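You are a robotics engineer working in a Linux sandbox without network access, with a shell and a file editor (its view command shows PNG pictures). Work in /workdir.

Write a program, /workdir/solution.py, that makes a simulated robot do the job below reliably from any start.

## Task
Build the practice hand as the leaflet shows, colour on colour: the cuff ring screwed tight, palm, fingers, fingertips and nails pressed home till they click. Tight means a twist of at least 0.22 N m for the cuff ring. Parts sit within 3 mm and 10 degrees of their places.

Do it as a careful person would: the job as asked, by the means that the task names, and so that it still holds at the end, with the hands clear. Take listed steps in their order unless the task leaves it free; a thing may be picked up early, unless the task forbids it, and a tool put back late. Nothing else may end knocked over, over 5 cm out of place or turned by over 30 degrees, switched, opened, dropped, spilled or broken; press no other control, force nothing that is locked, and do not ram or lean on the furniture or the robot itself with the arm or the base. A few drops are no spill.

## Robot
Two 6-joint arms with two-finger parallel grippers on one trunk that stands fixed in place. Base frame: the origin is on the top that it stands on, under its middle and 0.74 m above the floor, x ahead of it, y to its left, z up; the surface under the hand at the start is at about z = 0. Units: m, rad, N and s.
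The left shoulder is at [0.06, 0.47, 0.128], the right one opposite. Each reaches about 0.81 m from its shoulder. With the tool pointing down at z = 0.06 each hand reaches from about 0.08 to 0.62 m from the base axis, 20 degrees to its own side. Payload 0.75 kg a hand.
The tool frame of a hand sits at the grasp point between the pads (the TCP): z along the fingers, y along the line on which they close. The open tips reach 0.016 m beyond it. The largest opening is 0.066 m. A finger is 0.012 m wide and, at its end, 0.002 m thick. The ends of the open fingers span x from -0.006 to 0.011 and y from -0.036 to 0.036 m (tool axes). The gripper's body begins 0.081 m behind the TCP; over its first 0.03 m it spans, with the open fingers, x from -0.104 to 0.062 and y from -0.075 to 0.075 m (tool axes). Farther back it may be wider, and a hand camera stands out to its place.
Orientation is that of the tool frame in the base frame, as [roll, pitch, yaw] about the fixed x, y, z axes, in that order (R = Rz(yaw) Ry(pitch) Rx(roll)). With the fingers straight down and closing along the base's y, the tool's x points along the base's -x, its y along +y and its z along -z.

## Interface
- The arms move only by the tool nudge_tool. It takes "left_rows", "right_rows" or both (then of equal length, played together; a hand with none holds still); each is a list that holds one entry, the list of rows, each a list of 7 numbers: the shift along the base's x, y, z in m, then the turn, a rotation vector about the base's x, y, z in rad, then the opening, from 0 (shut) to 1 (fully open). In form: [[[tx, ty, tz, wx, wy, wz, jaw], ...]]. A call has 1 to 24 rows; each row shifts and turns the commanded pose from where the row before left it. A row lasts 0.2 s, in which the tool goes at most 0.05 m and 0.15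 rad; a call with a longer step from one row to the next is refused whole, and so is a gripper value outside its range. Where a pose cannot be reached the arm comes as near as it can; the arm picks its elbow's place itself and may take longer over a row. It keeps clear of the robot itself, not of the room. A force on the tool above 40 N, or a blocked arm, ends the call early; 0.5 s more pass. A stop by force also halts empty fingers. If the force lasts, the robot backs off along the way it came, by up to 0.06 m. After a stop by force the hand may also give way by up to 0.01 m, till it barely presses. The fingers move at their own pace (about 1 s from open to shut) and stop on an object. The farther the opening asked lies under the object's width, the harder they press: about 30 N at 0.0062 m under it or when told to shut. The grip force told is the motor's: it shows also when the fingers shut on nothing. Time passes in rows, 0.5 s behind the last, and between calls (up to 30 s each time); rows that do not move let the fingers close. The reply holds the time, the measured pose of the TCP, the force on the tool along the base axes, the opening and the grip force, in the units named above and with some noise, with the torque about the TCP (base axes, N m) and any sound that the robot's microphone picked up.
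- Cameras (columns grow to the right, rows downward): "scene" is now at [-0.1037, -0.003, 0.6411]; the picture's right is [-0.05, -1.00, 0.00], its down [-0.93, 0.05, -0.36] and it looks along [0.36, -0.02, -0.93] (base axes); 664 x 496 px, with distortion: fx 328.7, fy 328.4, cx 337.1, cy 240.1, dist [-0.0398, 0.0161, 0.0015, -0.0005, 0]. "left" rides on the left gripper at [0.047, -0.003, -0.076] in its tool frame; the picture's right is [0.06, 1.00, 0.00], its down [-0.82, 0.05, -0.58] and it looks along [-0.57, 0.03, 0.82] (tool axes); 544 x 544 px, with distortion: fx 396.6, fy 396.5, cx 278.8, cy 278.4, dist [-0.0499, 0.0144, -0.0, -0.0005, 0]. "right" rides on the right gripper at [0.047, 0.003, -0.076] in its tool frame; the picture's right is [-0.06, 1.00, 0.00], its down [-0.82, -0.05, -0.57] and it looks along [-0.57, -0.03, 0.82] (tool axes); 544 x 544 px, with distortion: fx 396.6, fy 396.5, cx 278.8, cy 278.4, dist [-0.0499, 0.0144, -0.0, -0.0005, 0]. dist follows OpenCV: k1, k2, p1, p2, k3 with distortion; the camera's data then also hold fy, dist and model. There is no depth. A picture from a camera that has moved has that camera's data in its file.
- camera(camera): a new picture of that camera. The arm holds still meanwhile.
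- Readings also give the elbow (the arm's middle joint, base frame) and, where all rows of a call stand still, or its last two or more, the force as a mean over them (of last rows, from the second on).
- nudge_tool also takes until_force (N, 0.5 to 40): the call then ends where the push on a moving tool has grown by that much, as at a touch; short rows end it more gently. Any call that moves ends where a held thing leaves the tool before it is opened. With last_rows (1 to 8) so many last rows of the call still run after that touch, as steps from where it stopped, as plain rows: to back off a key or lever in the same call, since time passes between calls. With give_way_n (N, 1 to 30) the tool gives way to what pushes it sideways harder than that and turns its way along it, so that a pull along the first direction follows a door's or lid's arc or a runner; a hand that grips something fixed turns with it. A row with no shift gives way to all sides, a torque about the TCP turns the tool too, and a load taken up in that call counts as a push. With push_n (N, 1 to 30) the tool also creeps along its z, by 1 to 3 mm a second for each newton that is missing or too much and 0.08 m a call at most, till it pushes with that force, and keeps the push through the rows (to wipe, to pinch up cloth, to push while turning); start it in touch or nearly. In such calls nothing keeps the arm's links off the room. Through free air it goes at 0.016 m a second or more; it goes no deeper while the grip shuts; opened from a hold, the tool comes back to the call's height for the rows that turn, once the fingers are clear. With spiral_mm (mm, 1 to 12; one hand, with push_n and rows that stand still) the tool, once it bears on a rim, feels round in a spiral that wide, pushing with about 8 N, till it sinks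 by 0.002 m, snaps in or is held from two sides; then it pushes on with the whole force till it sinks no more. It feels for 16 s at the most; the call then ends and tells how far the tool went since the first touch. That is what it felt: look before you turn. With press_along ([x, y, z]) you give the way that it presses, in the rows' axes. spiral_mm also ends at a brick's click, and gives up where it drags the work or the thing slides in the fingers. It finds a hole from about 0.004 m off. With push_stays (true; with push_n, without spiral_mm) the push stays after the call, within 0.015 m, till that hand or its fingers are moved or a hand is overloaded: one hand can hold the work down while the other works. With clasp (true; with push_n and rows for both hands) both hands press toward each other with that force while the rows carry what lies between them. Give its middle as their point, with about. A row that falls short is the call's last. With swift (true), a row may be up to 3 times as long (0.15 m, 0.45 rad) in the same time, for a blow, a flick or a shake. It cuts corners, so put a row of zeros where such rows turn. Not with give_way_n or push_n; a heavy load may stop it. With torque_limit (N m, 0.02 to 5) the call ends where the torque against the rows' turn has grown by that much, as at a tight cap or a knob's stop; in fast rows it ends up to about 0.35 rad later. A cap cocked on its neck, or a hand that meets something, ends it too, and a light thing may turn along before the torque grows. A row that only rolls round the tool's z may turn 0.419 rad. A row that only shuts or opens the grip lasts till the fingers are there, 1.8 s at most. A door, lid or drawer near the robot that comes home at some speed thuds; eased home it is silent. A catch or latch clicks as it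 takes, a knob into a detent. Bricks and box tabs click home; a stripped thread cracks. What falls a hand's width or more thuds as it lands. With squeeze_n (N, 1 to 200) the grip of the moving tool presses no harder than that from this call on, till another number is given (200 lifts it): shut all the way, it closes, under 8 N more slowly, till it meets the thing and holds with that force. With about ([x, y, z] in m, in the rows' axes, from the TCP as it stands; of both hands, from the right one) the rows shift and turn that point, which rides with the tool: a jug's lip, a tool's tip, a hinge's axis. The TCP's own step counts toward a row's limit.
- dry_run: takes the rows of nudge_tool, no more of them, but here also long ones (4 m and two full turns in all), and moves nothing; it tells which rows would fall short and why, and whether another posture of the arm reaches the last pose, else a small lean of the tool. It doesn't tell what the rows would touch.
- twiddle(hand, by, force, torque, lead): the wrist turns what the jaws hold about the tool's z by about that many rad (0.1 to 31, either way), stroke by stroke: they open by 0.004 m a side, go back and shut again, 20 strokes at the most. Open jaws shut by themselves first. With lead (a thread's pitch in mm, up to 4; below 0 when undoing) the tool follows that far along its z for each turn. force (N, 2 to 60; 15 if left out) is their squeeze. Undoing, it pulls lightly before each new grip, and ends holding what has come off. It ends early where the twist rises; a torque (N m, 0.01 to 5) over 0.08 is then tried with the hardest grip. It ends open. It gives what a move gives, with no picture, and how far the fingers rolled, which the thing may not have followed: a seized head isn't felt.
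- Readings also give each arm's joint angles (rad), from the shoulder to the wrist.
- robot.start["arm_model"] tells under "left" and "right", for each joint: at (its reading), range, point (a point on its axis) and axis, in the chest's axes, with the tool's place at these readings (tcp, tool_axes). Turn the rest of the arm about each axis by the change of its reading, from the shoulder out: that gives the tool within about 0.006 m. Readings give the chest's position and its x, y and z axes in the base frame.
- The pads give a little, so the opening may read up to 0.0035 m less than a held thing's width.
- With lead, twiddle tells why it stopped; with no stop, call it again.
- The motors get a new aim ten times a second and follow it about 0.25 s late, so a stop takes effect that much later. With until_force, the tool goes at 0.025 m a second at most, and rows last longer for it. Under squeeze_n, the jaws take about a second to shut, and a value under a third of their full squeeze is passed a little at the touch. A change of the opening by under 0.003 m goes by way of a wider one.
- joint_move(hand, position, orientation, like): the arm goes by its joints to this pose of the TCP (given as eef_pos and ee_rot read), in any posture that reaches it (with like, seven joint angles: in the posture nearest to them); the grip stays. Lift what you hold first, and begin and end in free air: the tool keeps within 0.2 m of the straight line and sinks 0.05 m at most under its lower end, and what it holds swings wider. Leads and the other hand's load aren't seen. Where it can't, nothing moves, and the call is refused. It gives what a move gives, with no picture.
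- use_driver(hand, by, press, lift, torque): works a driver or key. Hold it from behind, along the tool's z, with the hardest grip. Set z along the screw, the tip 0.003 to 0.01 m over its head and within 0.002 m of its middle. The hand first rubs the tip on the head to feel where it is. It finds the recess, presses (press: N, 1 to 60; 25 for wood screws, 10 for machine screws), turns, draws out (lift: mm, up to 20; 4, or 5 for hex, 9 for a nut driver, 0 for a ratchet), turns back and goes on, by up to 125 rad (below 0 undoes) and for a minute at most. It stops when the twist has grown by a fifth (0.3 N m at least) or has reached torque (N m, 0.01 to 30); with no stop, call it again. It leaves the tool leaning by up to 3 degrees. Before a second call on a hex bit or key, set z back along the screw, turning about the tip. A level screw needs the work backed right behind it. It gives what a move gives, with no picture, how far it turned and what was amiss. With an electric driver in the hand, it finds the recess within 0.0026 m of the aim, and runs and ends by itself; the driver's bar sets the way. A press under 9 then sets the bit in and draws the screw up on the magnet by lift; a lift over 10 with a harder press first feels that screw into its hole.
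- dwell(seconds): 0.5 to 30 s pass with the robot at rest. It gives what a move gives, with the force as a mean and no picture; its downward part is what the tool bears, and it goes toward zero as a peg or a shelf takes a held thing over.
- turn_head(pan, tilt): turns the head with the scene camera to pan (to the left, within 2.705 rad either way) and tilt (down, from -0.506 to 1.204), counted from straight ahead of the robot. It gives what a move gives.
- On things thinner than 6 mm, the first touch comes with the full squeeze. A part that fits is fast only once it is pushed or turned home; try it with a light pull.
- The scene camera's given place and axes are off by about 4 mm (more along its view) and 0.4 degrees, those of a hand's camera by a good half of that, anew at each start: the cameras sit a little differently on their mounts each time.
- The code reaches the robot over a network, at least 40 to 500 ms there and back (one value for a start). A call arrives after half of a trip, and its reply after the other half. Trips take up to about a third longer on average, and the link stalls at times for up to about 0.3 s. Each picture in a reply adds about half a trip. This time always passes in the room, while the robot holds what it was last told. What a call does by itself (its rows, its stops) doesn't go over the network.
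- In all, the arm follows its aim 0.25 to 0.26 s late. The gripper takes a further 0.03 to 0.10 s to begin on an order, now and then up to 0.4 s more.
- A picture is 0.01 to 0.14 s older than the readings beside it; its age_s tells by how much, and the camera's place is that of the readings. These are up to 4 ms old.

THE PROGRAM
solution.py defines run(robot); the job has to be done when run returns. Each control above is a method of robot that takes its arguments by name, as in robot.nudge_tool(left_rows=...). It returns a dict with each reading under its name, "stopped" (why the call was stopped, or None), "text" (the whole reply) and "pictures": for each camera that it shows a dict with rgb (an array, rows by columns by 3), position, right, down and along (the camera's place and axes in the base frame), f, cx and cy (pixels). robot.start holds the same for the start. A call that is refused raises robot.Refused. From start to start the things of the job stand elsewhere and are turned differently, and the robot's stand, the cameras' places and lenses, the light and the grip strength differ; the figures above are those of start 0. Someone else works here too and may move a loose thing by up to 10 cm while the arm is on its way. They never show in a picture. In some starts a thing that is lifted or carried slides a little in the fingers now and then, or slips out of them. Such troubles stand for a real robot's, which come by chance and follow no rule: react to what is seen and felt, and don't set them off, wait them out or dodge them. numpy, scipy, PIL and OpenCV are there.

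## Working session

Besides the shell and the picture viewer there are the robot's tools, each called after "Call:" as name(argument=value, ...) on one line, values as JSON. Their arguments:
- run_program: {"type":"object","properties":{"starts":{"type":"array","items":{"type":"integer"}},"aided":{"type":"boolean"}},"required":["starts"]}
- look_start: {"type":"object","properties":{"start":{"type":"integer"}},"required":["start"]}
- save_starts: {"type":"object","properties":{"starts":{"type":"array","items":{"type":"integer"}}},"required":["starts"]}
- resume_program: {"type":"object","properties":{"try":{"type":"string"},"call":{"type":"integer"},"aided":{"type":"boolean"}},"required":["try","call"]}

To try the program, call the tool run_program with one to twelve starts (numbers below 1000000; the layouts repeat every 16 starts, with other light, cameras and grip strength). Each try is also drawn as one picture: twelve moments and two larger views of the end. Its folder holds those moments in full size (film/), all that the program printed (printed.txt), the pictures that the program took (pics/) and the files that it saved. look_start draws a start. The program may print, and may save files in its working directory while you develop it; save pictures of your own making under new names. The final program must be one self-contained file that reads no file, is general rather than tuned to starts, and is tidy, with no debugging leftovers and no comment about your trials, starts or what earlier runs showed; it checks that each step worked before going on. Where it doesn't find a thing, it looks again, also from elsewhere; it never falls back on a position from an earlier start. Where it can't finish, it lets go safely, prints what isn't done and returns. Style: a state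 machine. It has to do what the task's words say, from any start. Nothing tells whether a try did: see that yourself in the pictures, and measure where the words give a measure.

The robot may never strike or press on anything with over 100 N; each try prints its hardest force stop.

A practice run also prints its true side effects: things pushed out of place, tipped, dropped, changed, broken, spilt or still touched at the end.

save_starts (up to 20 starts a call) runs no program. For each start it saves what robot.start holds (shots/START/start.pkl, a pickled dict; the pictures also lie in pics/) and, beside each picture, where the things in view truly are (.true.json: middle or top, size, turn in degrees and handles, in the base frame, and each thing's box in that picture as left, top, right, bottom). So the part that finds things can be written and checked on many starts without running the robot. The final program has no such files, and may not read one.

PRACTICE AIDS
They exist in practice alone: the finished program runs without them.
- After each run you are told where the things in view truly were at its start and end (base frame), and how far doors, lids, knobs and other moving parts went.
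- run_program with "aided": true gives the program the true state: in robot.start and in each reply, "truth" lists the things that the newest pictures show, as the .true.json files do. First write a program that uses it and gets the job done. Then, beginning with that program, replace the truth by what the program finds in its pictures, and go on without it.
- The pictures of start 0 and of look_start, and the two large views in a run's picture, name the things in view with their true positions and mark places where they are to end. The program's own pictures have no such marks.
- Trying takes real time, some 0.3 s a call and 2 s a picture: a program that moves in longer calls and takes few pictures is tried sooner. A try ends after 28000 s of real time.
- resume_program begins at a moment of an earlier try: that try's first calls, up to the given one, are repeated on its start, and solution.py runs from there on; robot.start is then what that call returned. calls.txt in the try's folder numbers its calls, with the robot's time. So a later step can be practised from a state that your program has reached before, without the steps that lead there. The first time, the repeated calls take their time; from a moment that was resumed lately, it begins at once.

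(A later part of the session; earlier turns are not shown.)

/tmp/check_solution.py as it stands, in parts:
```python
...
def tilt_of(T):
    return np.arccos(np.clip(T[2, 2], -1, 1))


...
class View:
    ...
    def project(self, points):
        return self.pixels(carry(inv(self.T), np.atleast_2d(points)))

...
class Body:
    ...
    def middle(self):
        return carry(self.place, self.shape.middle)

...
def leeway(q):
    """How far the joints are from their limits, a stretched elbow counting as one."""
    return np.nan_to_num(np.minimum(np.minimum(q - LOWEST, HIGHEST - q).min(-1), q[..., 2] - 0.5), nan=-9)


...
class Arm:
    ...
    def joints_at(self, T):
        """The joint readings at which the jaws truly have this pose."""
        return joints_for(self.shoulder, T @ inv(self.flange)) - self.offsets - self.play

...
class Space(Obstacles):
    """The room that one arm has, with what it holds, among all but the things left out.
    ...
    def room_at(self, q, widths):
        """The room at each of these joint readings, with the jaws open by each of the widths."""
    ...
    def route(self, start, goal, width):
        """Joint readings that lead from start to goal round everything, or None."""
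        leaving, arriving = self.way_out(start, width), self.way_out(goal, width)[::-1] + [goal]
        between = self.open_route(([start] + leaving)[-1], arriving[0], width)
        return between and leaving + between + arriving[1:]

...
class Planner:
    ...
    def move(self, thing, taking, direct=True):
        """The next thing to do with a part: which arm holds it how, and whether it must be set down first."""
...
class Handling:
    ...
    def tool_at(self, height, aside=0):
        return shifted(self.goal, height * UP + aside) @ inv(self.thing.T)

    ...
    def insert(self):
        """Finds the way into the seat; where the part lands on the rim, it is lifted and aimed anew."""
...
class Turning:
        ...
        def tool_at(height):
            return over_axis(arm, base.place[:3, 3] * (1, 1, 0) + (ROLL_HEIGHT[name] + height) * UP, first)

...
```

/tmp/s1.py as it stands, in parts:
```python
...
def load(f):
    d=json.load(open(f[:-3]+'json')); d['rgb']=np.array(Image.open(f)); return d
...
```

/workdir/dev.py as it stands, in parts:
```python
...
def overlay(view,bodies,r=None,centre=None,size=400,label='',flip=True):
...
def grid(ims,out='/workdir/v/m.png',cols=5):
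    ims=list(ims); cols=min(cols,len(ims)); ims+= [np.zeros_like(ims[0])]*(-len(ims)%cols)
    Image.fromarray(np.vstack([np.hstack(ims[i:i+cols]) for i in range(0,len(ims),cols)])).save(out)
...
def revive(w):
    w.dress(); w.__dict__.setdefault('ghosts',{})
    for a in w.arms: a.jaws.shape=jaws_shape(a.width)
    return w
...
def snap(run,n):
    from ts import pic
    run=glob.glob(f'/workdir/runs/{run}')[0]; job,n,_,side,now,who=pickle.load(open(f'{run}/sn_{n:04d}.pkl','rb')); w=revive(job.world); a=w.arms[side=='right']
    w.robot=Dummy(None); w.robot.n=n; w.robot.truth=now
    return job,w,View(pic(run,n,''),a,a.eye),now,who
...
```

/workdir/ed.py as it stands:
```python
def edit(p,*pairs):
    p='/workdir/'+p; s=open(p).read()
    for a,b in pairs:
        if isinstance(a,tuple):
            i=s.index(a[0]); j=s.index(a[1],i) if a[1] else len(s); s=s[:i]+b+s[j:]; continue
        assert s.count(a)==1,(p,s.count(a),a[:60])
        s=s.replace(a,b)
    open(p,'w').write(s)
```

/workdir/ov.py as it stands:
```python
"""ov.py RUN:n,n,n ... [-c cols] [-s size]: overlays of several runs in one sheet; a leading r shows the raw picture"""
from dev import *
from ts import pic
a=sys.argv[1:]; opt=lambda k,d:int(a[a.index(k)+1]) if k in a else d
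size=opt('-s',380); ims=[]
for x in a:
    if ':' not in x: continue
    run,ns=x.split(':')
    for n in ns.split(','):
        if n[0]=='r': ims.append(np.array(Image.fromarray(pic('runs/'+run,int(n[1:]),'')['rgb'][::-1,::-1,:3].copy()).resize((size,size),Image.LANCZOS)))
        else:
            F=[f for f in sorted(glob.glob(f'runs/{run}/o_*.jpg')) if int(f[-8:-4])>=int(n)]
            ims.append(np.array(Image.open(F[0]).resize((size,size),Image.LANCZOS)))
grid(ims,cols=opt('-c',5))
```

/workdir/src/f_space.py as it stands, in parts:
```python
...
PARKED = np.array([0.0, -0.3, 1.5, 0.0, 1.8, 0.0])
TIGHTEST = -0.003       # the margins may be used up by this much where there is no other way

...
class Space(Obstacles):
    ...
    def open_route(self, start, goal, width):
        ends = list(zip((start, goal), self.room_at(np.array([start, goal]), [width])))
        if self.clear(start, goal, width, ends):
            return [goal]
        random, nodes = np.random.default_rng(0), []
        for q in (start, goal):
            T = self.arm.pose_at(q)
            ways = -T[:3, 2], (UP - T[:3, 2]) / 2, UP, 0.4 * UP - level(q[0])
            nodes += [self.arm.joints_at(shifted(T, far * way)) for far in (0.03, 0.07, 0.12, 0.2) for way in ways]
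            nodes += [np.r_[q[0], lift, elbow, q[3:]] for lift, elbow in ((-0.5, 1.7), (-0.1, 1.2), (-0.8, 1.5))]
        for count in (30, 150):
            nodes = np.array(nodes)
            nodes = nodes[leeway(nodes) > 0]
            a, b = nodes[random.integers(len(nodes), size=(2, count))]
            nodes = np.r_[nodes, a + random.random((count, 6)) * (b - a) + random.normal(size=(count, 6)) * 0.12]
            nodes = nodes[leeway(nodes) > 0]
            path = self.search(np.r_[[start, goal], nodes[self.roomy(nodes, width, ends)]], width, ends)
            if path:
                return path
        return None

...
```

```bash
cd /workdir && cat > dbg_route.py <<'E'
import sys; sys.path.insert(0,'/workdir')
import dev; from dev import *
job,w,view,now,who=snap('048_start1026',871)
a=w.arms[0]
sp=Space(w,a,at_once=True)
for j in range(6):
  for s in (-1,1):
    q=np.tile(a.q,(8,1)); q[:,j]+=s*np.linspace(0,0.42,8)
    print(j,s,(sp.room_at(q,[a.width])*1e3).round())
t0=time.time(); print(sp.route(a.q,PARKED,a.width),time.time()-t0)
job,w,view,now,who=snap('048_start1026',766)
a=w.arms[0]; h=job.handling
heights = h.entry + HOVER + np.arange(0.01, 0.07, 0.01)
q = a.joints_at(np.array([h.tool_at(height) for height in heights]))
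room = Space(w, a, load=h.thing).room_at(np.nan_to_num(q), [a.width])
print(q,leeway(q),room*1e3)
merit = np.where(leeway(q) > 0, np.minimum(room, 0.009) - 0.02 * heights, -1)
g=q[merit.argmax()]
sp=Space(w,a,load=a.held,at_once=True)
for j in range(6):
  for s in (-1,1):
    q=np.tile(g,(8,1)); q[:,j]+=s*np.linspace(0,0.42,8)
    print(j,s,(sp.room_at(q,[a.width])*1e3).round())
t0=time.time(); print(sp.route(a.q,g,a.width),time.time()-t0)
E
python3 dbg_route.py
```

```text
0 -1 [ 16.  -6. -25. -34. -46. -67. -55. -26.]
0 1 [16. -1.  4. 12. 23. 30. 30. 30.]
1 -1 [16. 18. 21. 28. 30. 30. 30. 30.]
1 1 [ 16.  -2.  -2.  -4.  -4. -13. -21. -30.]
2 -1 [16. 22. 27. 30. 30. 30. 30. 30.]
2 1 [ 16.   7.   1.  -5. -13. -22. -31. -41.]
3 -1 [ 16.  12.   7.   3.  -1.  -4.  -7. -10.]
3 1 [16. 12.  4. -2.  2.  7. 10. 15.]
4 -1 [16. 21. 25. 30. 30. 30. 30. 30.]
4 1 [ 16.  12.   8.   4.  -8. -26. -44. -61.]
5 -1 [16. 21. 21. 22. 22. 22. 21. 19.]
5 1 [16. 12.  7.  3. -0. -4. -6. -8.]
None 0.9299421310424805
[[-1.63  0.52  0.85  0.23  1.95 -2.16]
 [-1.63  0.53  0.8   0.24  1.99 -2.15]
 [-1.63  0.55  0.73  0.24  2.03 -2.14]
 [-1.63  0.57  0.66  0.25  2.08 -2.12]
 [-1.63  0.6   0.57  0.26  2.14 -2.11]
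 [-1.63  0.65  0.45  0.27  2.21 -2.08]] [ 0.25  0.21  0.16  0.11  0.06 -0.05] [ 5.13 14.87 14.88  9.53  3.24 -8.47]
0 -1 [ 15.  15. -12. -33. -48. -66. -46. -24.]
0 1 [15. -2.  3. 14. 20. 20. 20. 20.]
1 -1 [15. 12. 13. 20. 20. 20. 20. 20.]
1 1 [ 15.   2.  -4.  -3.  -5. -13. -22. -31.]
2 -1 [15. 20. 20. 20. 20. 20. 20. 20.]
2 1 [ 15.   0.  -1.  -1.  -5.  -4. -12. -17.]
3 -1 [ 15.  13.  16.  20.  17.   8.  -2. -11.]
3 1 [15.  7. -1.  3.  7. 10. 15. 19.]
4 -1 [15. 18. 26. 30. 30. 30. 30. 30.]
4 1 [ 15.   9.   3.  -4. -13. -25. -43. -61.]
5 -1 [15. 15. 12.  7.  3. -1. -5. -9.]
5 1 [15. 14. 14. 13. 13. 13. 12. 12.]
[array([-1.49, -0.15,  0.66,  0.23,  1.36, -2.16]), array([-1.63,  0.53,  0.8 ,  0.24,  1.99, -2.15])] 0.35069918632507324
```

```bash
cd /workdir && cat > t_route.py <<'E'
import sys; sys.path.insert(0,'/workdir')
import dev; from dev import *
import glob,pickle
bad=0;n=0;t0=time.time()
for run in sys.argv[1:]:
  for d in sorted(glob.glob(f'/workdir/runs/{run}')):
    F=sorted(glob.glob(d+'/sn_*.pkl'))
    for f in F[len(F)//2::2]:
        job,k,_,side,now,who=pickle.load(open(f,'rb')); w=revive(job.world); a=w.arms[side=='right']
        if who not in('find_again','aim'): continue
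        sp=Space(w,a,load=a.held,at_once=True); n+=1
        if sp.route(a.q,PARKED,a.width) is None: bad+=1; print(f.split('/')[-2:],job.task,who,'room %.1f'%(sp.room_at(a.q[None],[a.width])[0]*1e3),flush=True)
print(bad,n,time.time()-t0)
E
timeout 550 python3 t_route.py '048*' 
```

```text
['048_start1026', 'sn_0855.pkl'] the red nail aim room 1.0
1 321 19.36869215965271
```

```bash
cd /workdir && python3 - <<'E'
from ed import edit
edit('src/f_space.py',
("""            nodes += [np.r_[q[0], lift, elbow, q[3:]] for lift, elbow in ((-0.5, 1.7), (-0.1, 1.2), (-0.8, 1.5))]
        for count in (30, 150):""",
"""            nodes += [np.r_[q[0], lift, elbow, q[3:]] for lift, elbow in ((-0.5, 1.7), (-0.1, 1.2), (-0.8, 1.5))]
            nodes += [q - far * swing for far in (0.15, 0.4) for swing in SWINGS]
        for count in (30, 150, 300):"""),
("""TIGHTEST = -0.003 ""","""SWINGS = np.array([(0, 1, 0, 0, 0, 0), (0, 0, 0, 0, 1, 0), (0, 1, 0, 0, 1, 0)])     # joints that raise a stretched arm
TIGHTEST = -0.003 """))
E
sed -i 's/F\[len(F)\/\/2::2\]/F[len(F)\/\/3:]/' t_route.py; python3 dbg_route.py | grep -v "^[0-5] "; timeout 550 python3 t_route.py '048*' '046*'
```

```text
[array([-1.61,  0.41,  0.76,  0.15,  2.  ,  1.02]), array([ 0. , -0.3,  1.5,  0. ,  1.8,  0. ])] 0.08589506149291992
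[[-1.63  0.52  0.85  0.23  1.95 -2.16]
 [-1.63  0.53  0.8   0.24  1.99 -2.15]
 [-1.63  0.55  0.73  0.24  2.03 -2.14]
 [-1.63  0.57  0.66  0.25  2.08 -2.12]
 [-1.63  0.6   0.57  0.26  2.14 -2.11]
 [-1.63  0.65  0.45  0.27  2.21 -2.08]] [ 0.25  0.21  0.16  0.11  0.06 -0.05] [ 5.13 14.87 14.88  9.53  3.24 -8.47]
[array([-1.63,  0.07,  1.33,  0.23,  1.92, -2.17]), array([-1.63,  0.38,  0.8 ,  0.24,  1.84, -2.15]), array([-1.63,  0.53,  0.8 ,  0.24,  1.99, -2.15])] 0.5280437469482422
0 1757 81.31691765785217
```

```bash
cd /workdir && python3 lg.py 048_start1026 548 606 -v | grep -v "look.*ok" | cut -c1-150; echo; python3 lg.py 048_start1034 245 345 -v | grep -v "push\|settle" | cut -c1-170
```

```text
    settle 554 [0.2,0.4,0.1]
    lower 556 off [-0.3,0.3,0.5,0,0,0.2] F [-1,12,5] w16.2
    push 557 off [-0.5,0.2,0.3,0.5,0.1,0] F [0,11,6] w16.2 lag [0,-0.1,0.2,0.4,0.4,0.3]
   [558 nudge_tool] heard: snap
    push 558 off [-0.8,-0.2,-0.2,0.7,0.5,-0.4] F [0,6,0] w16.2 lag [0.2,0.2,0.3,0.5,0.5,0]
    press 558 off [-0.8,-0.2,-0.2,0.7,0.5,-0.4] F [0,6,0] w16.2
#558 LET_GO the yellow tip
   [559 nudge_tool] heard: pop
    push 560 off [-1.2,-0.1,-1,1,1,-0.5] F [0,-2,0] w16.2 lag [0.2,0.5,0.2,0.4,0.3,0.1]
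    push 561 off [-1.9,-0.2,-1,1,1.2,-0.5] F [2,-3,3] w16.2 lag [0.2,0.7,0.5,0.7,0.1,0]
    push 562 off [-1.7,-0.1,-1.1,1.4,1.6,-0.7] F [0,5,10] w16.2 lag [0.4,1,0.7,0.5,0.1,0.1]
    push 563 off [-1.7,0.2,-1.1,1.5,1.7,-0.8] F [0,6,13] w16.2 lag [0.4,1.3,0.9,0.7,0.2,0]
    push 564 off [-1.8,0.7,-1.2,1.7,1.7,-0.7] F [1,6,14] w16.2 lag [0.3,1.6,0.9,1.1,0.5,0]
    push 565 off [-2.7,0.6,-1.3,2,2,-0.7] F [1,2,15] w16.2 lag [0.4,2.1,0.7,0.9,0.8,0.1]
    press 565 off [-2.7,0.6,-1.3,2,2,-0.7] F [1,2,15] w16.2
   [566 nudge_tool] right hand out of reach,approached as far as the arm can: row 1 (row 1: the arm can't take that pose from this posture; short by 0
    let_go TRUE yellow tip [-1,0,0,-1] tilt 0
#569 CHOOSE the yellow tip
#569 PRESS the yellow tip
    settle 578 [0.5,-0.4,-1.2]
    grip 579 w16.5 f23
    lower 579 off [0.4,-0.4,-1,0.2,1,-0.7] F [0,3,1] w16.5
    push 580 off [0,-0.4,-1.1,0.2,1.1,-0.7] F [1,3,4] w16.5 lag [0.4,0.2,0.3,0.5,0.2,0.4]
    push 581 off [-0.8,-0.2,-1.2,0.5,1.5,-0.9] F [3,2,5] w16.5 lag [0.4,0.5,0.6,0.7,0.4,0.3]
    push 582 off [-2.4,-0.8,-1.4,0.7,2,-1.3] F [1,0,6] w16.5 lag [0.5,0.9,0.6,0.8,0.3,0.1]
    push 583 off [-2.8,-0.8,-1.5,0.8,2.1,-1.3] F [1,1,10] w16.5 lag [0.4,1.3,0.7,1.1,0.2,0]
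    push 584 off [-2,0.2,-1.3,1.3,2.4,-1.4] F [1,1,12] w16.5 lag [0.5,1.5,1,0.8,0.2,0.2]
    push 585 off [-1.7,0.3,-1.4,1.5,2.6,-1.4] F [1,-1,13] w16.5 lag [0.5,1.8,1.2,0.9,0.2,0.4]
    press 585 off [-1.7,0.3,-1.4,1.5,2.6,-1.4] F [1,-1,13] w16.5
#585 LET_GO the yellow tip
    let_go TRUE yellow tip [-1,0,0,1] tilt 0
#590 CHOOSE the yellow tip
#590 PRESS the yellow tip
    settle 600 [0,0.5,0.9]
   [601 nudge_tool] heard: snap
    grip 601 w16.8 f23
    lower 601 off [0.1,0.5,0,-0.1,0,0.2] F [0,1,3] w16.8
    press 601 off [0.1,0.5,0,-0.1,0,0.2] F [0,1,3] w16.8
#601 LET_GO the yellow finger
    let_go TRUE yellow finger [-1,0,0,1] tilt 0
#606 CHOOSE the yellow finger
#606 APPROACH the red tip r 0.8 L12 b0

  look 245 r ok |palm m0.82 n411 d[1.5,0.1,0,0.1,-0.1,0.1]
    let_go TRUE palm [-311,-138,-62,79] tilt 0
#245 CHOOSE the palm
#245 APPROACH the palm r 0.1 L12 b0
  look 248 r ok |palm m0.83 n400 d[0.1,-0.8,-0.8,-0.2,0.1,0.3]
  look 248 r ok |palm m0.83 n403 d[0,0,0,0,0,0]
#248 GRASP the palm
  look 250 r ok |palm m0.80 n506 d[0.3,-0.4,-0.2,0,0,0.1]
    grip 254 w23.2 f26
  look 257 r ok |palm m0.67 n545 d[-0.5,-0.4,-0.6,0,0.1,-0.1]
    lift True in hand [-0.1,0.4,-0.6,0,0.1,0] w23.2
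#257 CARRY the palm r 0.1 L12 b0
  look 259 r ok |palm m0.78 n529 d[-0.1,0,0,0,0,0]
  look 259 r FAIL |palm m0.79 n527 d[0,0,0,0,0,0] |wrist m0.01 n25 d[0,0,0,0,0,0]
  look 259 r ok |palm m0.78 n532 d[0,0,0,0,0,0] |ring m0.52 n55 d[-0.9,0.5,0.2,0,0,0]
#259 PUT the palm
  look 261 r ok |palm m0.79 n530 d[0,0,0,0,0,0]
  look 261 r FAIL |palm m0.79 n527 d[0,0,0,0,0,0] |wrist m0.00 n14 d[0,0,0,0,0,0]
  look 261 r FAIL |palm m0.81 n524 d[0,0,0,0,0,0] |ring m0.29 n62 d[0,0,0,0,0,0]
  look 261 r ok |palm m0.80 n528 d[0,0,0,0,0,0] |base m0.98 n85 d[0.7,0,-0.6,-0.1,0,0.1]
    lower 269 off [3,0.4,11.8,0.4,-0.9,-0.1] F [1,3,11] w23.2
    draw_out 271 off [2.4,0.3,18.6,0.3,-0.8,-0.4] F [-1,-4,-5] w23.2
  look 273 r ok |palm m0.80 n508 d[-1.9,-0.9,0,-0.7,1.6,0]
  look 273 r ok |palm m0.80 n511 d[0,0,0,0,0,0] |wrist m0.48 n33 d[-3.7,4.8,1,0.2,0,0.1]
    lower 278 off [1.1,0.1,12.7,0.3,-0.4,-0.1] F [0,2,9] w23.2
    draw_out 280 off [0.7,-0.3,18.4,0.2,-0.4,-0.2] F [-2,-3,-3] w23.2
  look 282 r ok |palm m0.80 n489 d[-1,-0.6,0,-0.5,0.9,0]
  look 282 r FAIL |palm m0.81 n497 d[0,0,0,0,0,0] |wrist m0.25 n28 d[0,0,0,0,0,0]
  look 282 r FAIL |palm m0.80 n501 d[0,0,0,0,0,0] |ring m0.27 n65 d[0,0,0,0,0,0]
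  look 282 r ok |palm m0.79 n500 d[0,-0.1,0,-0.1,0,0] |base m0.95 n84 d[2.5,-2.4,-0.3,-0.2,-0.1,-0.3]
    lower 288 off [2.6,1.2,13.4,0.3,-0.5,-0.1] F [1,5,10] w23.2
    draw_out 290 off [1.9,1,18.5,0.2,-0.4,-0.2] F [0,-2,-4] w23.2
  look 292 r ok |palm m0.82 n484 d[-0.6,-0.3,0,-0.3,0.5,0]
  look 292 r FAIL |palm m0.81 n486 d[0,0,0,0,0,0] |wrist m0.01 n19 d[0,0,0,0,0,0]
  look 292 r FAIL |palm m0.82 n485 d[0,0,0,0,0,0] |ring m0.34 n68 d[0,0,0,0,0,0]
  look 292 r ok |palm m0.82 n493 d[0,0,0,0,0,0] |base m0.94 n82 d[0.5,-1,-1.3,-0.2,0,-0.1]
    lower 299 off [2.7,0.2,13,0.1,-0.4,0] F [0,2,9] w23.2
    draw_out 301 off [2.2,0.7,22.5,0.1,-0.3,0.3] F [-2,-4,-4] w23.2
  look 303 r ok |palm m0.83 n472 d[-1.4,-0.7,0,-0.6,1.2,0]
  look 303 r FAIL |palm m0.84 n470 d[0,0,0,0,0,0] |wrist m0.16 n23 d[0,0,0,0,0,0]
  look 303 r FAIL |palm m0.84 n473 d[0,0,0,0,0,0] |ring m0.34 n61 d[0,0,0,0,0,0]
  look 303 r ok |palm m0.84 n474 d[0,-0.1,0,0,0,0] |base m0.93 n78 d[0.5,-0.4,0,0,0,0]
    lower 308 off [1,1.2,13.5,0.3,-0.7,0.1] F [0,2,10] w23.2
    draw_out 310 off [0.4,1.6,19,0.2,-0.6,0.4] F [0,0,-4] w23.2
  look 312 r ok |palm m0.84 n463 d[-1.3,-0.6,0,-0.5,1.1,0]
  look 312 r FAIL |palm m0.83 n459 d[0,0,0,0,0,0] |wrist m0.07 n26 d[0,0,0,0,0,0]
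  look 312 r FAIL |palm m0.83 n461 d[0,0,0,0,0,0] |ring m0.36 n61 d[0,0,0,0,0,0]
  look 312 r ok |palm m0.83 n460 d[0,0,0,0,0,0] |base m0.91 n79 d[0.3,-1.1,-0.5,-0.1,0,0]
    lower 317 off [3.8,1.4,13.5,0.5,-0.6,0] F [0,2,5] w23.2
    draw_out 319 off [3.1,0.8,17.8,0.3,-0.4,-0.1] F [1,3,-3] w23.2
  look 321 r ok |palm m0.82 n453 d[-0.8,-0.4,0,-0.3,0.7,0]
  look 321 r FAIL |palm m0.83 n448 d[0,0,0,0,0,0] |wrist m0.02 n15 d[0,0,0,0,0,0]
  look 321 r FAIL |palm m0.83 n447 d[0,0,0,0,0,0] |ring m0.42 n58 d[0,0,0,0,0,0]
  look 321 r ok |palm m0.83 n451 d[0,0,0,0,0,0] |base m0.88 n78 d[0.2,-0.8,-0.8,-0.1,0,0]
    lower 325 off [-0.2,1.5,13.6,0.5,-0.8,-0.1] F [1,4,9] w23.2
    draw_out 327 off [-0.6,0.9,18.5,0.3,-0.6,0] F [-1,1,-5] w23.2
the palm: the palm does not go in
#327 RECOVER the palm
    grip 328 w23.2 f26
    draw_out 329 off [-0.5,0.5,19.3,0.2,-0.6,-0.2] F [0,-1,-2] w23.2
#329 CARRY the palm r 4 L24 b0 ->(0.10,0.17)
  look 331 r ok |palm m0.70 n454 d[0,-1.2,-0.1,-0.9,0,0]
#331 PUT the palm
    lower 335 off [1.4,-0.4,-0.9,0.1,-0.6,-0.1] F [-1,-6,3] w23.2
#335 LET_GO the palm
  look 340 r ok |palm m0.82 n444 d[-0.2,-1,-2.1,-0.1,-0.1,0]
    let_go TRUE palm [-134,227,-62,68] tilt 0
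#340 CHOOSE the palm
#340 APPROACH the palm l 0 L0 b180
  look 345 l ok |palm m0.81 n417 d[-0.1,-0.2,0.7,-0.1,0,-0.1]
  look 345 l ok |palm m0.81 n408 d[0,0,0,0,0,0]
#345 GRASP the palm
```

```bash
cd /workdir && python3 ov.py 048_start1034:259,261,273,282,292,321 -c 3 -s 420; python3 lg.py 048_start1034 770 915 -v | grep -v "push\|settle\|draw_out" | cut -c1-170
```

```text
    press 771 off [-3,0.3,5.6,1.3,0.6,-0.4] F [0,-2,3] w2.4
  look 775 r ok |blue nail m0.68 n123 d[0.6,0.1,0,0.1,-0.8,0.2]
  look 775 r ok |blue nail m0.68 n127 d[0.2,0,-0.2,0,-0.2,0.1] |blue tip m0.70 n173 d[0.2,0.2,-0.1,-0.1,0,0]
    lower 779 off [1.1,1,8,0.5,-0.8,-0.2] F [1,3,10] w2.4
    press 781 off [-0.8,1.1,6.8,0.8,-0.1,-0.1] F [0,-3,10] w2.4
  look 785 r ok |blue nail m0.66 n116 d[0.5,0.3,-0.1,0.4,-0.5,-0.2]
  look 785 r ok |blue nail m0.65 n122 d[0.2,0.1,-0.1,0.1,-0.1,0] |blue tip m0.72 n170 d[-0.3,0,-0.1,-0.1,0,0]
    lower 789 off [1.4,-0.2,7,0.6,-0.9,0.1] F [1,5,10] w2.4
    press 791 off [-0.1,0.5,6.6,1.2,-0.4,-0.2] F [2,3,12] w2.4
  look 797 r ok |blue nail m0.68 n117 d[0,-0.2,0,-0.3,0,0.1]
  look 797 r ok |blue nail m0.67 n118 d[0,0,0,-0.1,0.1,0] |blue tip m0.72 n171 d[0,0.1,-0.3,0,0,0]
    lower 800 off [1.3,0.3,7.9,0.4,-0.5,0] F [4,8,6] w2.4
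    press 802 off [-2.2,0.7,6.7,1.1,0.4,-0.1] F [2,3,4] w2.4
  look 806 r ok |blue nail m0.68 n118 d[0.2,0.2,-0.2,0.2,-0.3,-0.2]
  look 806 r ok |blue nail m0.68 n120 d[0.1,0.1,-0.2,0.1,-0.2,0] |blue tip m0.71 n174 d[0,0.2,-0.1,0,0,0]
    lower 810 off [-1.1,0.1,6.7,0.4,-0.6,-0.2] F [5,7,6] w2.4
    press 812 off [-4.2,1.1,4.9,0.9,0.2,-0.1] F [3,3,6] w2.4
  look 816 r ok |blue nail m0.63 n119 d[0.6,0.2,0.4,0.1,-0.5,-0.2]
  look 816 r ok |blue nail m0.65 n119 d[0.1,0,0,0,-0.1,-0.2] |blue tip m0.73 n165 d[0.1,0,0,0,0,0]
    lower 822 off [0.9,1.3,8.2,0.2,-0.6,0.1] F [4,8,6] w2.4
    press 824 off [-3,1.4,7.2,0.9,0.3,-0.2] F [1,-2,3] w2.4
  look 828 r ok |blue nail m0.58 n113 d[0.5,0.1,0.3,0,-0.3,-0.1]
  look 828 r ok |blue nail m0.60 n109 d[0.1,0,0,-0.1,0.1,-0.1] |blue tip m0.74 n166 d[-0.3,0,-0.6,-0.1,0,-0.1]
    lower 832 off [0.9,-1.2,8.3,0.7,-0.8,-0.2] F [1,3,5] w2.4
    press 834 off [-0.6,-1.6,7.7,1.1,0,-0.4] F [-1,-2,6] w2.4
  look 838 r ok |blue nail m0.59 n112 d[0.3,0.2,0,0.4,-0.4,-0.3]
  look 838 r ok |blue nail m0.61 n112 d[0.1,0.1,-0.1,0.1,-0.1,-0.1] |blue tip m0.73 n160 d[0.2,-0.4,-0.5,-0.1,0.1,0]
    lower 843 off [-0.1,0.5,7.3,0.4,-0.7,0.1] F [2,5,6] w2.4
    press 845 off [-3.6,1.5,5.5,0.9,0.3,0.2] F [1,2,7] w2.4
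the blue nail: the blue nail does not go in
#849 RECOVER the blue nail
    grip 850 w2.4 f26
#851 CARRY the blue nail r 7.7 L24 b0 ->(0.05,-0.03)
  look 853 r ok |blue nail m0.43 n113 d[-0.1,-0.3,0.1,-0.2,0.1,0]
  look 853 r ok |blue nail m0.44 n110 d[0,0,0,0,0,-0.1] |nail board m0.84 n126 d[0.1,0.3,0.3,0.1,0,0.3]
#853 PUT the blue nail
  look 855 r ok |blue nail m0.50 n119 d[-0.1,0.3,0,0.2,0.1,-0.1]
  look 855 r ok |blue nail m0.52 n113 d[0,0.1,0.1,0,0,-0.1] |nail board m0.81 n106 d[-0.1,-0.5,0.3,0,0,-0.1]
    lower 859 off [-1,1.2,7.6,0.4,0.4,0.2] F [-1,2,18] w2.4
  look 863 r ok |blue nail m0.43 n110 d[-0.1,-0.8,0.4,-0.9,0.1,-0.1]
  look 863 r ok |blue nail m0.43 n102 d[0,0,0.1,0,0,-0.1] |nail board m0.84 n109 d[0.1,0.2,0.3,0,0,0.1]
    lower 869 off [-2.6,1.9,6.2,0.2,0.9,0.3] F [-2,4,16] w2.4
  look 873 r ok |blue nail m0.32 n97 d[-0.1,-0.8,0.4,-0.8,0,-0.1]
  look 873 r ok |blue nail m0.32 n99 d[0,0,0.1,0,0,-0.1] |nail board m0.85 n111 d[0.2,0.3,0.3,0.1,0,0]
    lower 877 off [-4.3,0.8,5.9,0.3,0.9,0] F [0,3,13] w2.4
  look 881 r FAIL |blue nail m0.25 n98 d[0,0,0,0,0,0]
  look 881 r ok |nail board m0.77 n103 d[0.3,0.3,0.3,0.1,0,0.1]
    lower 885 off [-0.8,0.9,6,0.1,0.4,-0.1] F [-2,3,11] w2.4
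  look 889 r FAIL |blue nail m0.14 n100 d[0,0,0,0,0,0]
  look 889 r ok |nail board m0.87 n106 d[0,0,0.1,0,0,0]
    lower 895 off [-7.1,1.4,0.5,0.1,0.9,0.3] F [1,5,8] w2.4
#895 LET_GO the blue nail
  look 900 r FAIL |blue nail m0.01 n139 d[0,0,0,0,0,0]
  look 900 r ok |nail board m0.81 n139 d[0.7,0.4,1,0.2,-0.3,-0.3]
    let_go TRUE blue nail [-252,-212,-220,-44] tilt 90
#900 CHOOSE the blue nail
#900 APPROACH the blue nail r 3 L32 b0
  look 903 r FAIL |blue nail m0.02 n112 d[0,0,0,0,0,0]
  look 903 r ok |nail board m0.86 n106 d[-0.2,0.4,-0.1,0,0,0.2]
  look 903 r FAIL |blue nail m0.01 n112 d[0,0,0,0,0,0]
#903 GRASP the blue nail
  look 905 r FAIL |blue nail m0.03 n118 d[0,0,0,0,0,0]
  look 905 r ok |nail board m0.84 n107 d[0.4,-0.4,0.3,0,0,-0.1]
    grip 909 w0 f18
the blue nail: the blue nail is not where it was
#909 RECOVER the blue nail
#912 SURVEY the blue nail
```

View /workdir/v/m.png

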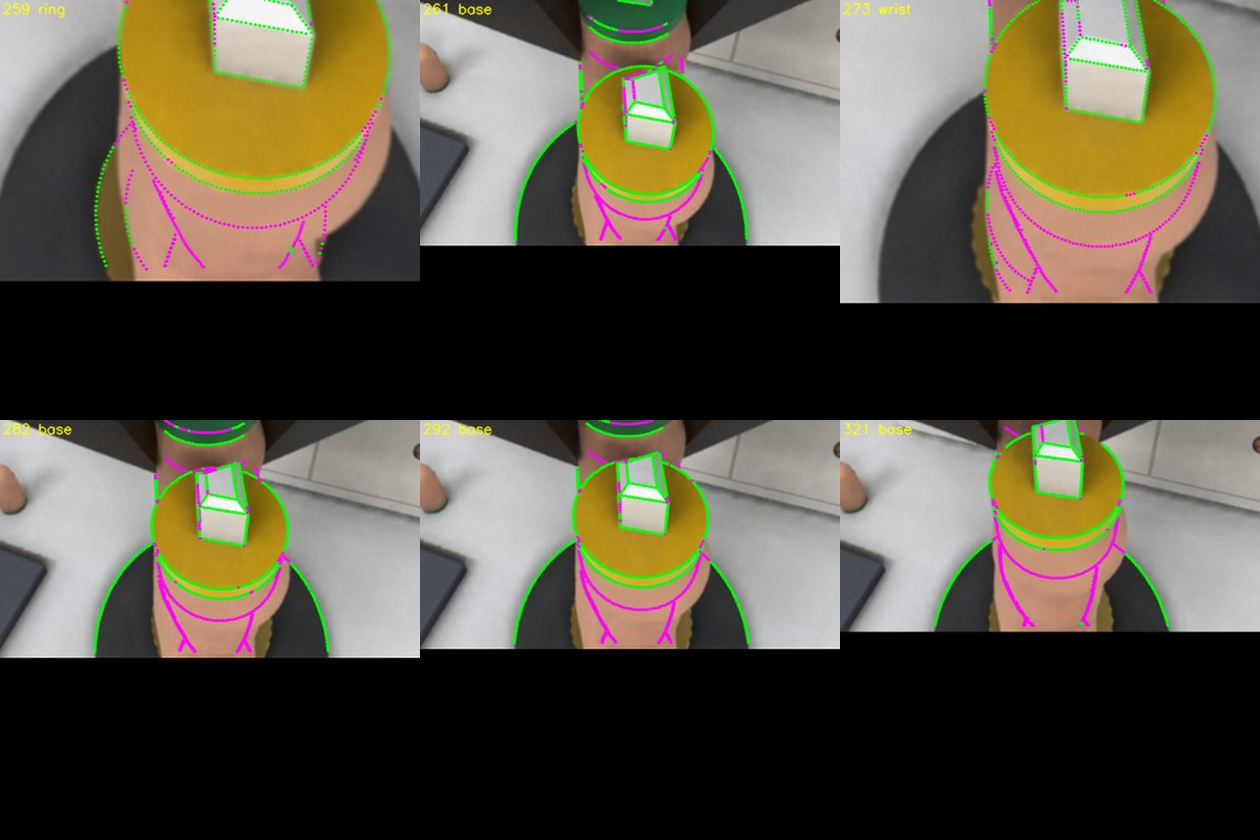

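```bash
cd /workdir && python3 lg.py 048_start1034 744 772 -v | grep -v "push\|settle\|draw_out" | cut -c1-170; python3 ov.py 048_start1034:765,775,816,838,853,873,881,889 -c 4 -s 380
```

```text
   [744 nudge_tool] heard: snap
    press 744 off [-4.7,1.2,-0.1,1,1.2,-0.4] F [2,3,8] w2.4
#744 LET_GO the purple nail
  look 749 r ok |purple nail m0.59 n91 d[0.2,0.7,-0.6,0.1,0,-0.3]
    let_go no truth
#749 CHOOSE the purple nail
#749 APPROACH the blue nail r 1.1 L24 b0
  look 752 r ok |blue nail m0.69 n105 d[-0.1,0.4,0.4,0.2,-0.2,0.1]
  look 752 r ok |blue nail m0.70 n103 d[0,0.1,0.1,0,-0.1,0.1]
#752 GRASP the blue nail
  look 754 r ok |blue nail m0.69 n113 d[0,0,0.6,0,0,-0.1]
    grip 758 w2.8 f26
  look 761 r ok |blue nail m0.64 n128 d[-1.1,2,-0.8,2.9,1.9,-1]
    lift True in hand [2.3,-1.3,-1.7,2.4,3,-0.1] w2.4
#761 CARRY the blue nail r 1.1 L24 b0
  look 763 r ok |blue nail m0.73 n128 d[-0.3,-0.1,-0.2,-0.4,0.6,0.2]
  look 763 r ok |blue nail m0.73 n129 d[0,0,-0.1,-0.2,0.2,0.1] |blue tip m0.77 n176 d[-0.9,-0.2,-1,0,0.1,0.2]
#763 PUT the blue nail
  look 765 r ok |blue nail m0.73 n120 d[0,0,0,-0.1,0.1,0.1]
  look 765 r ok |blue nail m0.75 n119 d[0,0,-0.1,-0.1,0.1,0] |blue tip m0.69 n180 d[0.8,0.7,0.3,0,0,0.1]
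    lower 769 off [0.4,0.1,7.8,0.6,-0.6,-0.1] F [4,8,6] w2.4
    press 771 off [-3,0.3,5.6,1.3,0.6,-0.4] F [0,-2,3] w2.4
```

View /workdir/v/m.png

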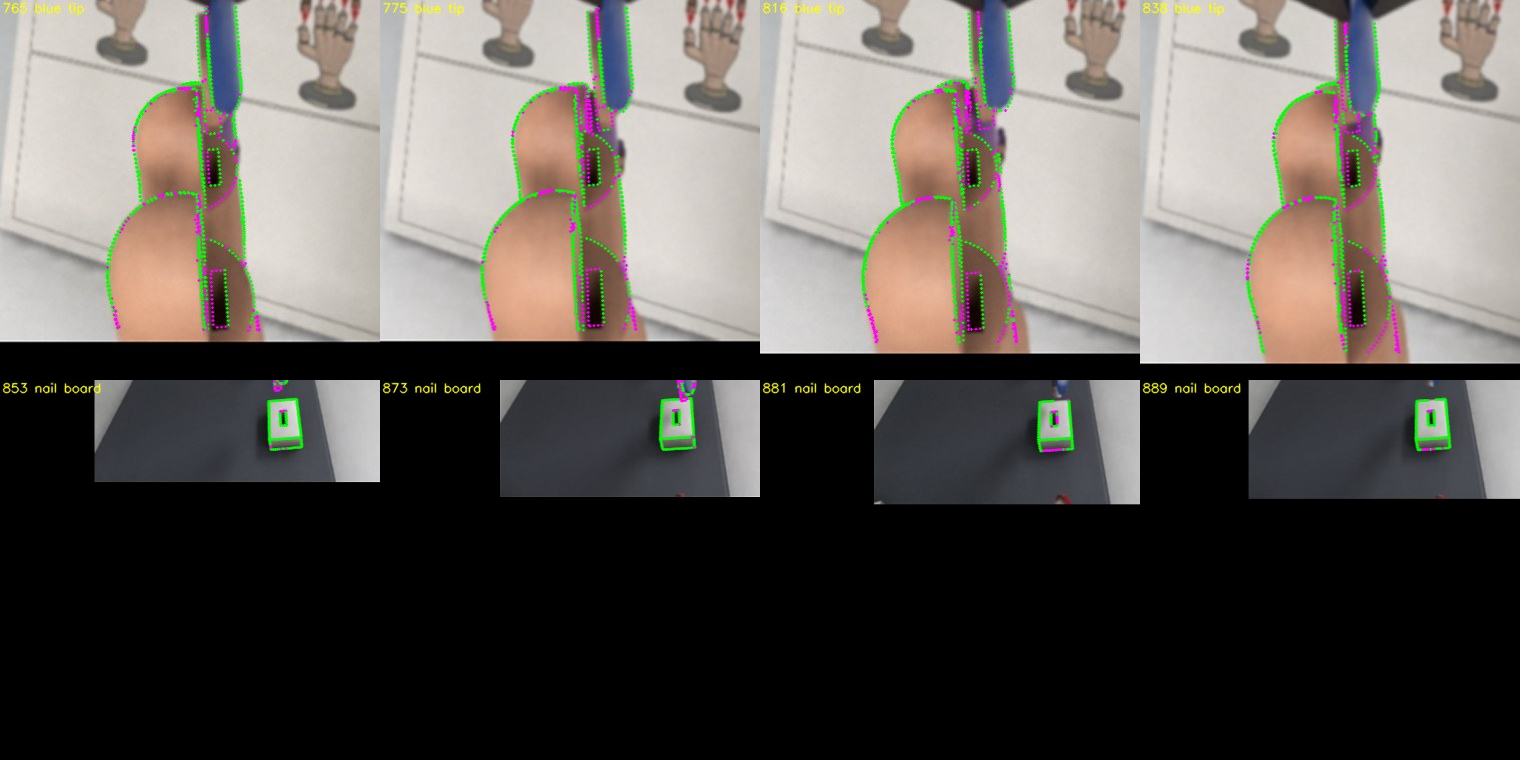

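```bash
cd /workdir && cat > z1.py <<'E'
import sys; sys.path.insert(0,'/workdir')
import dev; from dev import *
run=sys.argv[1]; ims=[]; raw=[]
for n in map(int,sys.argv[2].split(',')):
    job,w,view,now,who=snap(run,n); t=job.handling.thing; a=view.carrier
    c=view.project(t.middle)[0]
    ims.append(overlay(view,[t,a.jaws],r=75,centre=c,size=300,label=str(n)))
    raw.append(overlay(view,[],r=75,centre=c,size=300,label=str(n)) if 0 else cv2.warpAffine(np.clip(view.rgb,0,255).astype(np.uint8),np.array([[-2.,0,150+2*c[0]],[0,-2.,150+2*c[1]]]),(300,300),flags=cv2.INTER_CUBIC))
    tr=now.get(t.name); 
    print(n,who,'T',(gap(t.T,inv(job.handling.move.hold.pose))*U).round(1),'true',tr and (tr['centre'],tr['yaw'],tr['tilt']),'est',t.middle.round(4).tolist(),round(tilt_of(t.place)/DEG,1))
grid(raw+ims,cols=len(ims))
E
python3 z1.py 048_start1034 763,775,838,853,873
```

```text
763 aim T [ 2.3 -1.3 -1.7  2.4  3.  -0.1] true ([0.316, 0.005, 0.272], 22.0, 1) est [0.3202, 0.0041, 0.2734] 0.3
775 aim T [ 2.6 -1.2 -1.6  2.5  4.3 -0.6] true ([0.317, 0.003, 0.252], 23.0, 4) est [0.3215, 0.0023, 0.2535] 0.1
838 aim T [-0.3 -1.6  0.1  3.4  1.3 -0.5] true ([0.315, 0.004, 0.253], 21.0, 13) est [0.3206, 0.0036, 0.2544] 0.1
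853 aim T [-0.7 -1.5  0.2  3.4  0.8  0. ] true ([0.188, -0.306, 0.056], -91.0, 13) est [0.191, -0.3063, 0.0569] 0.7
873 aim T [-1.8 -1.9  0.4  4.  -0.4  0.4] true ([0.183, -0.306, 0.046], -90.0, 19) est [0.1858, -0.3078, 0.046] 0.2
```

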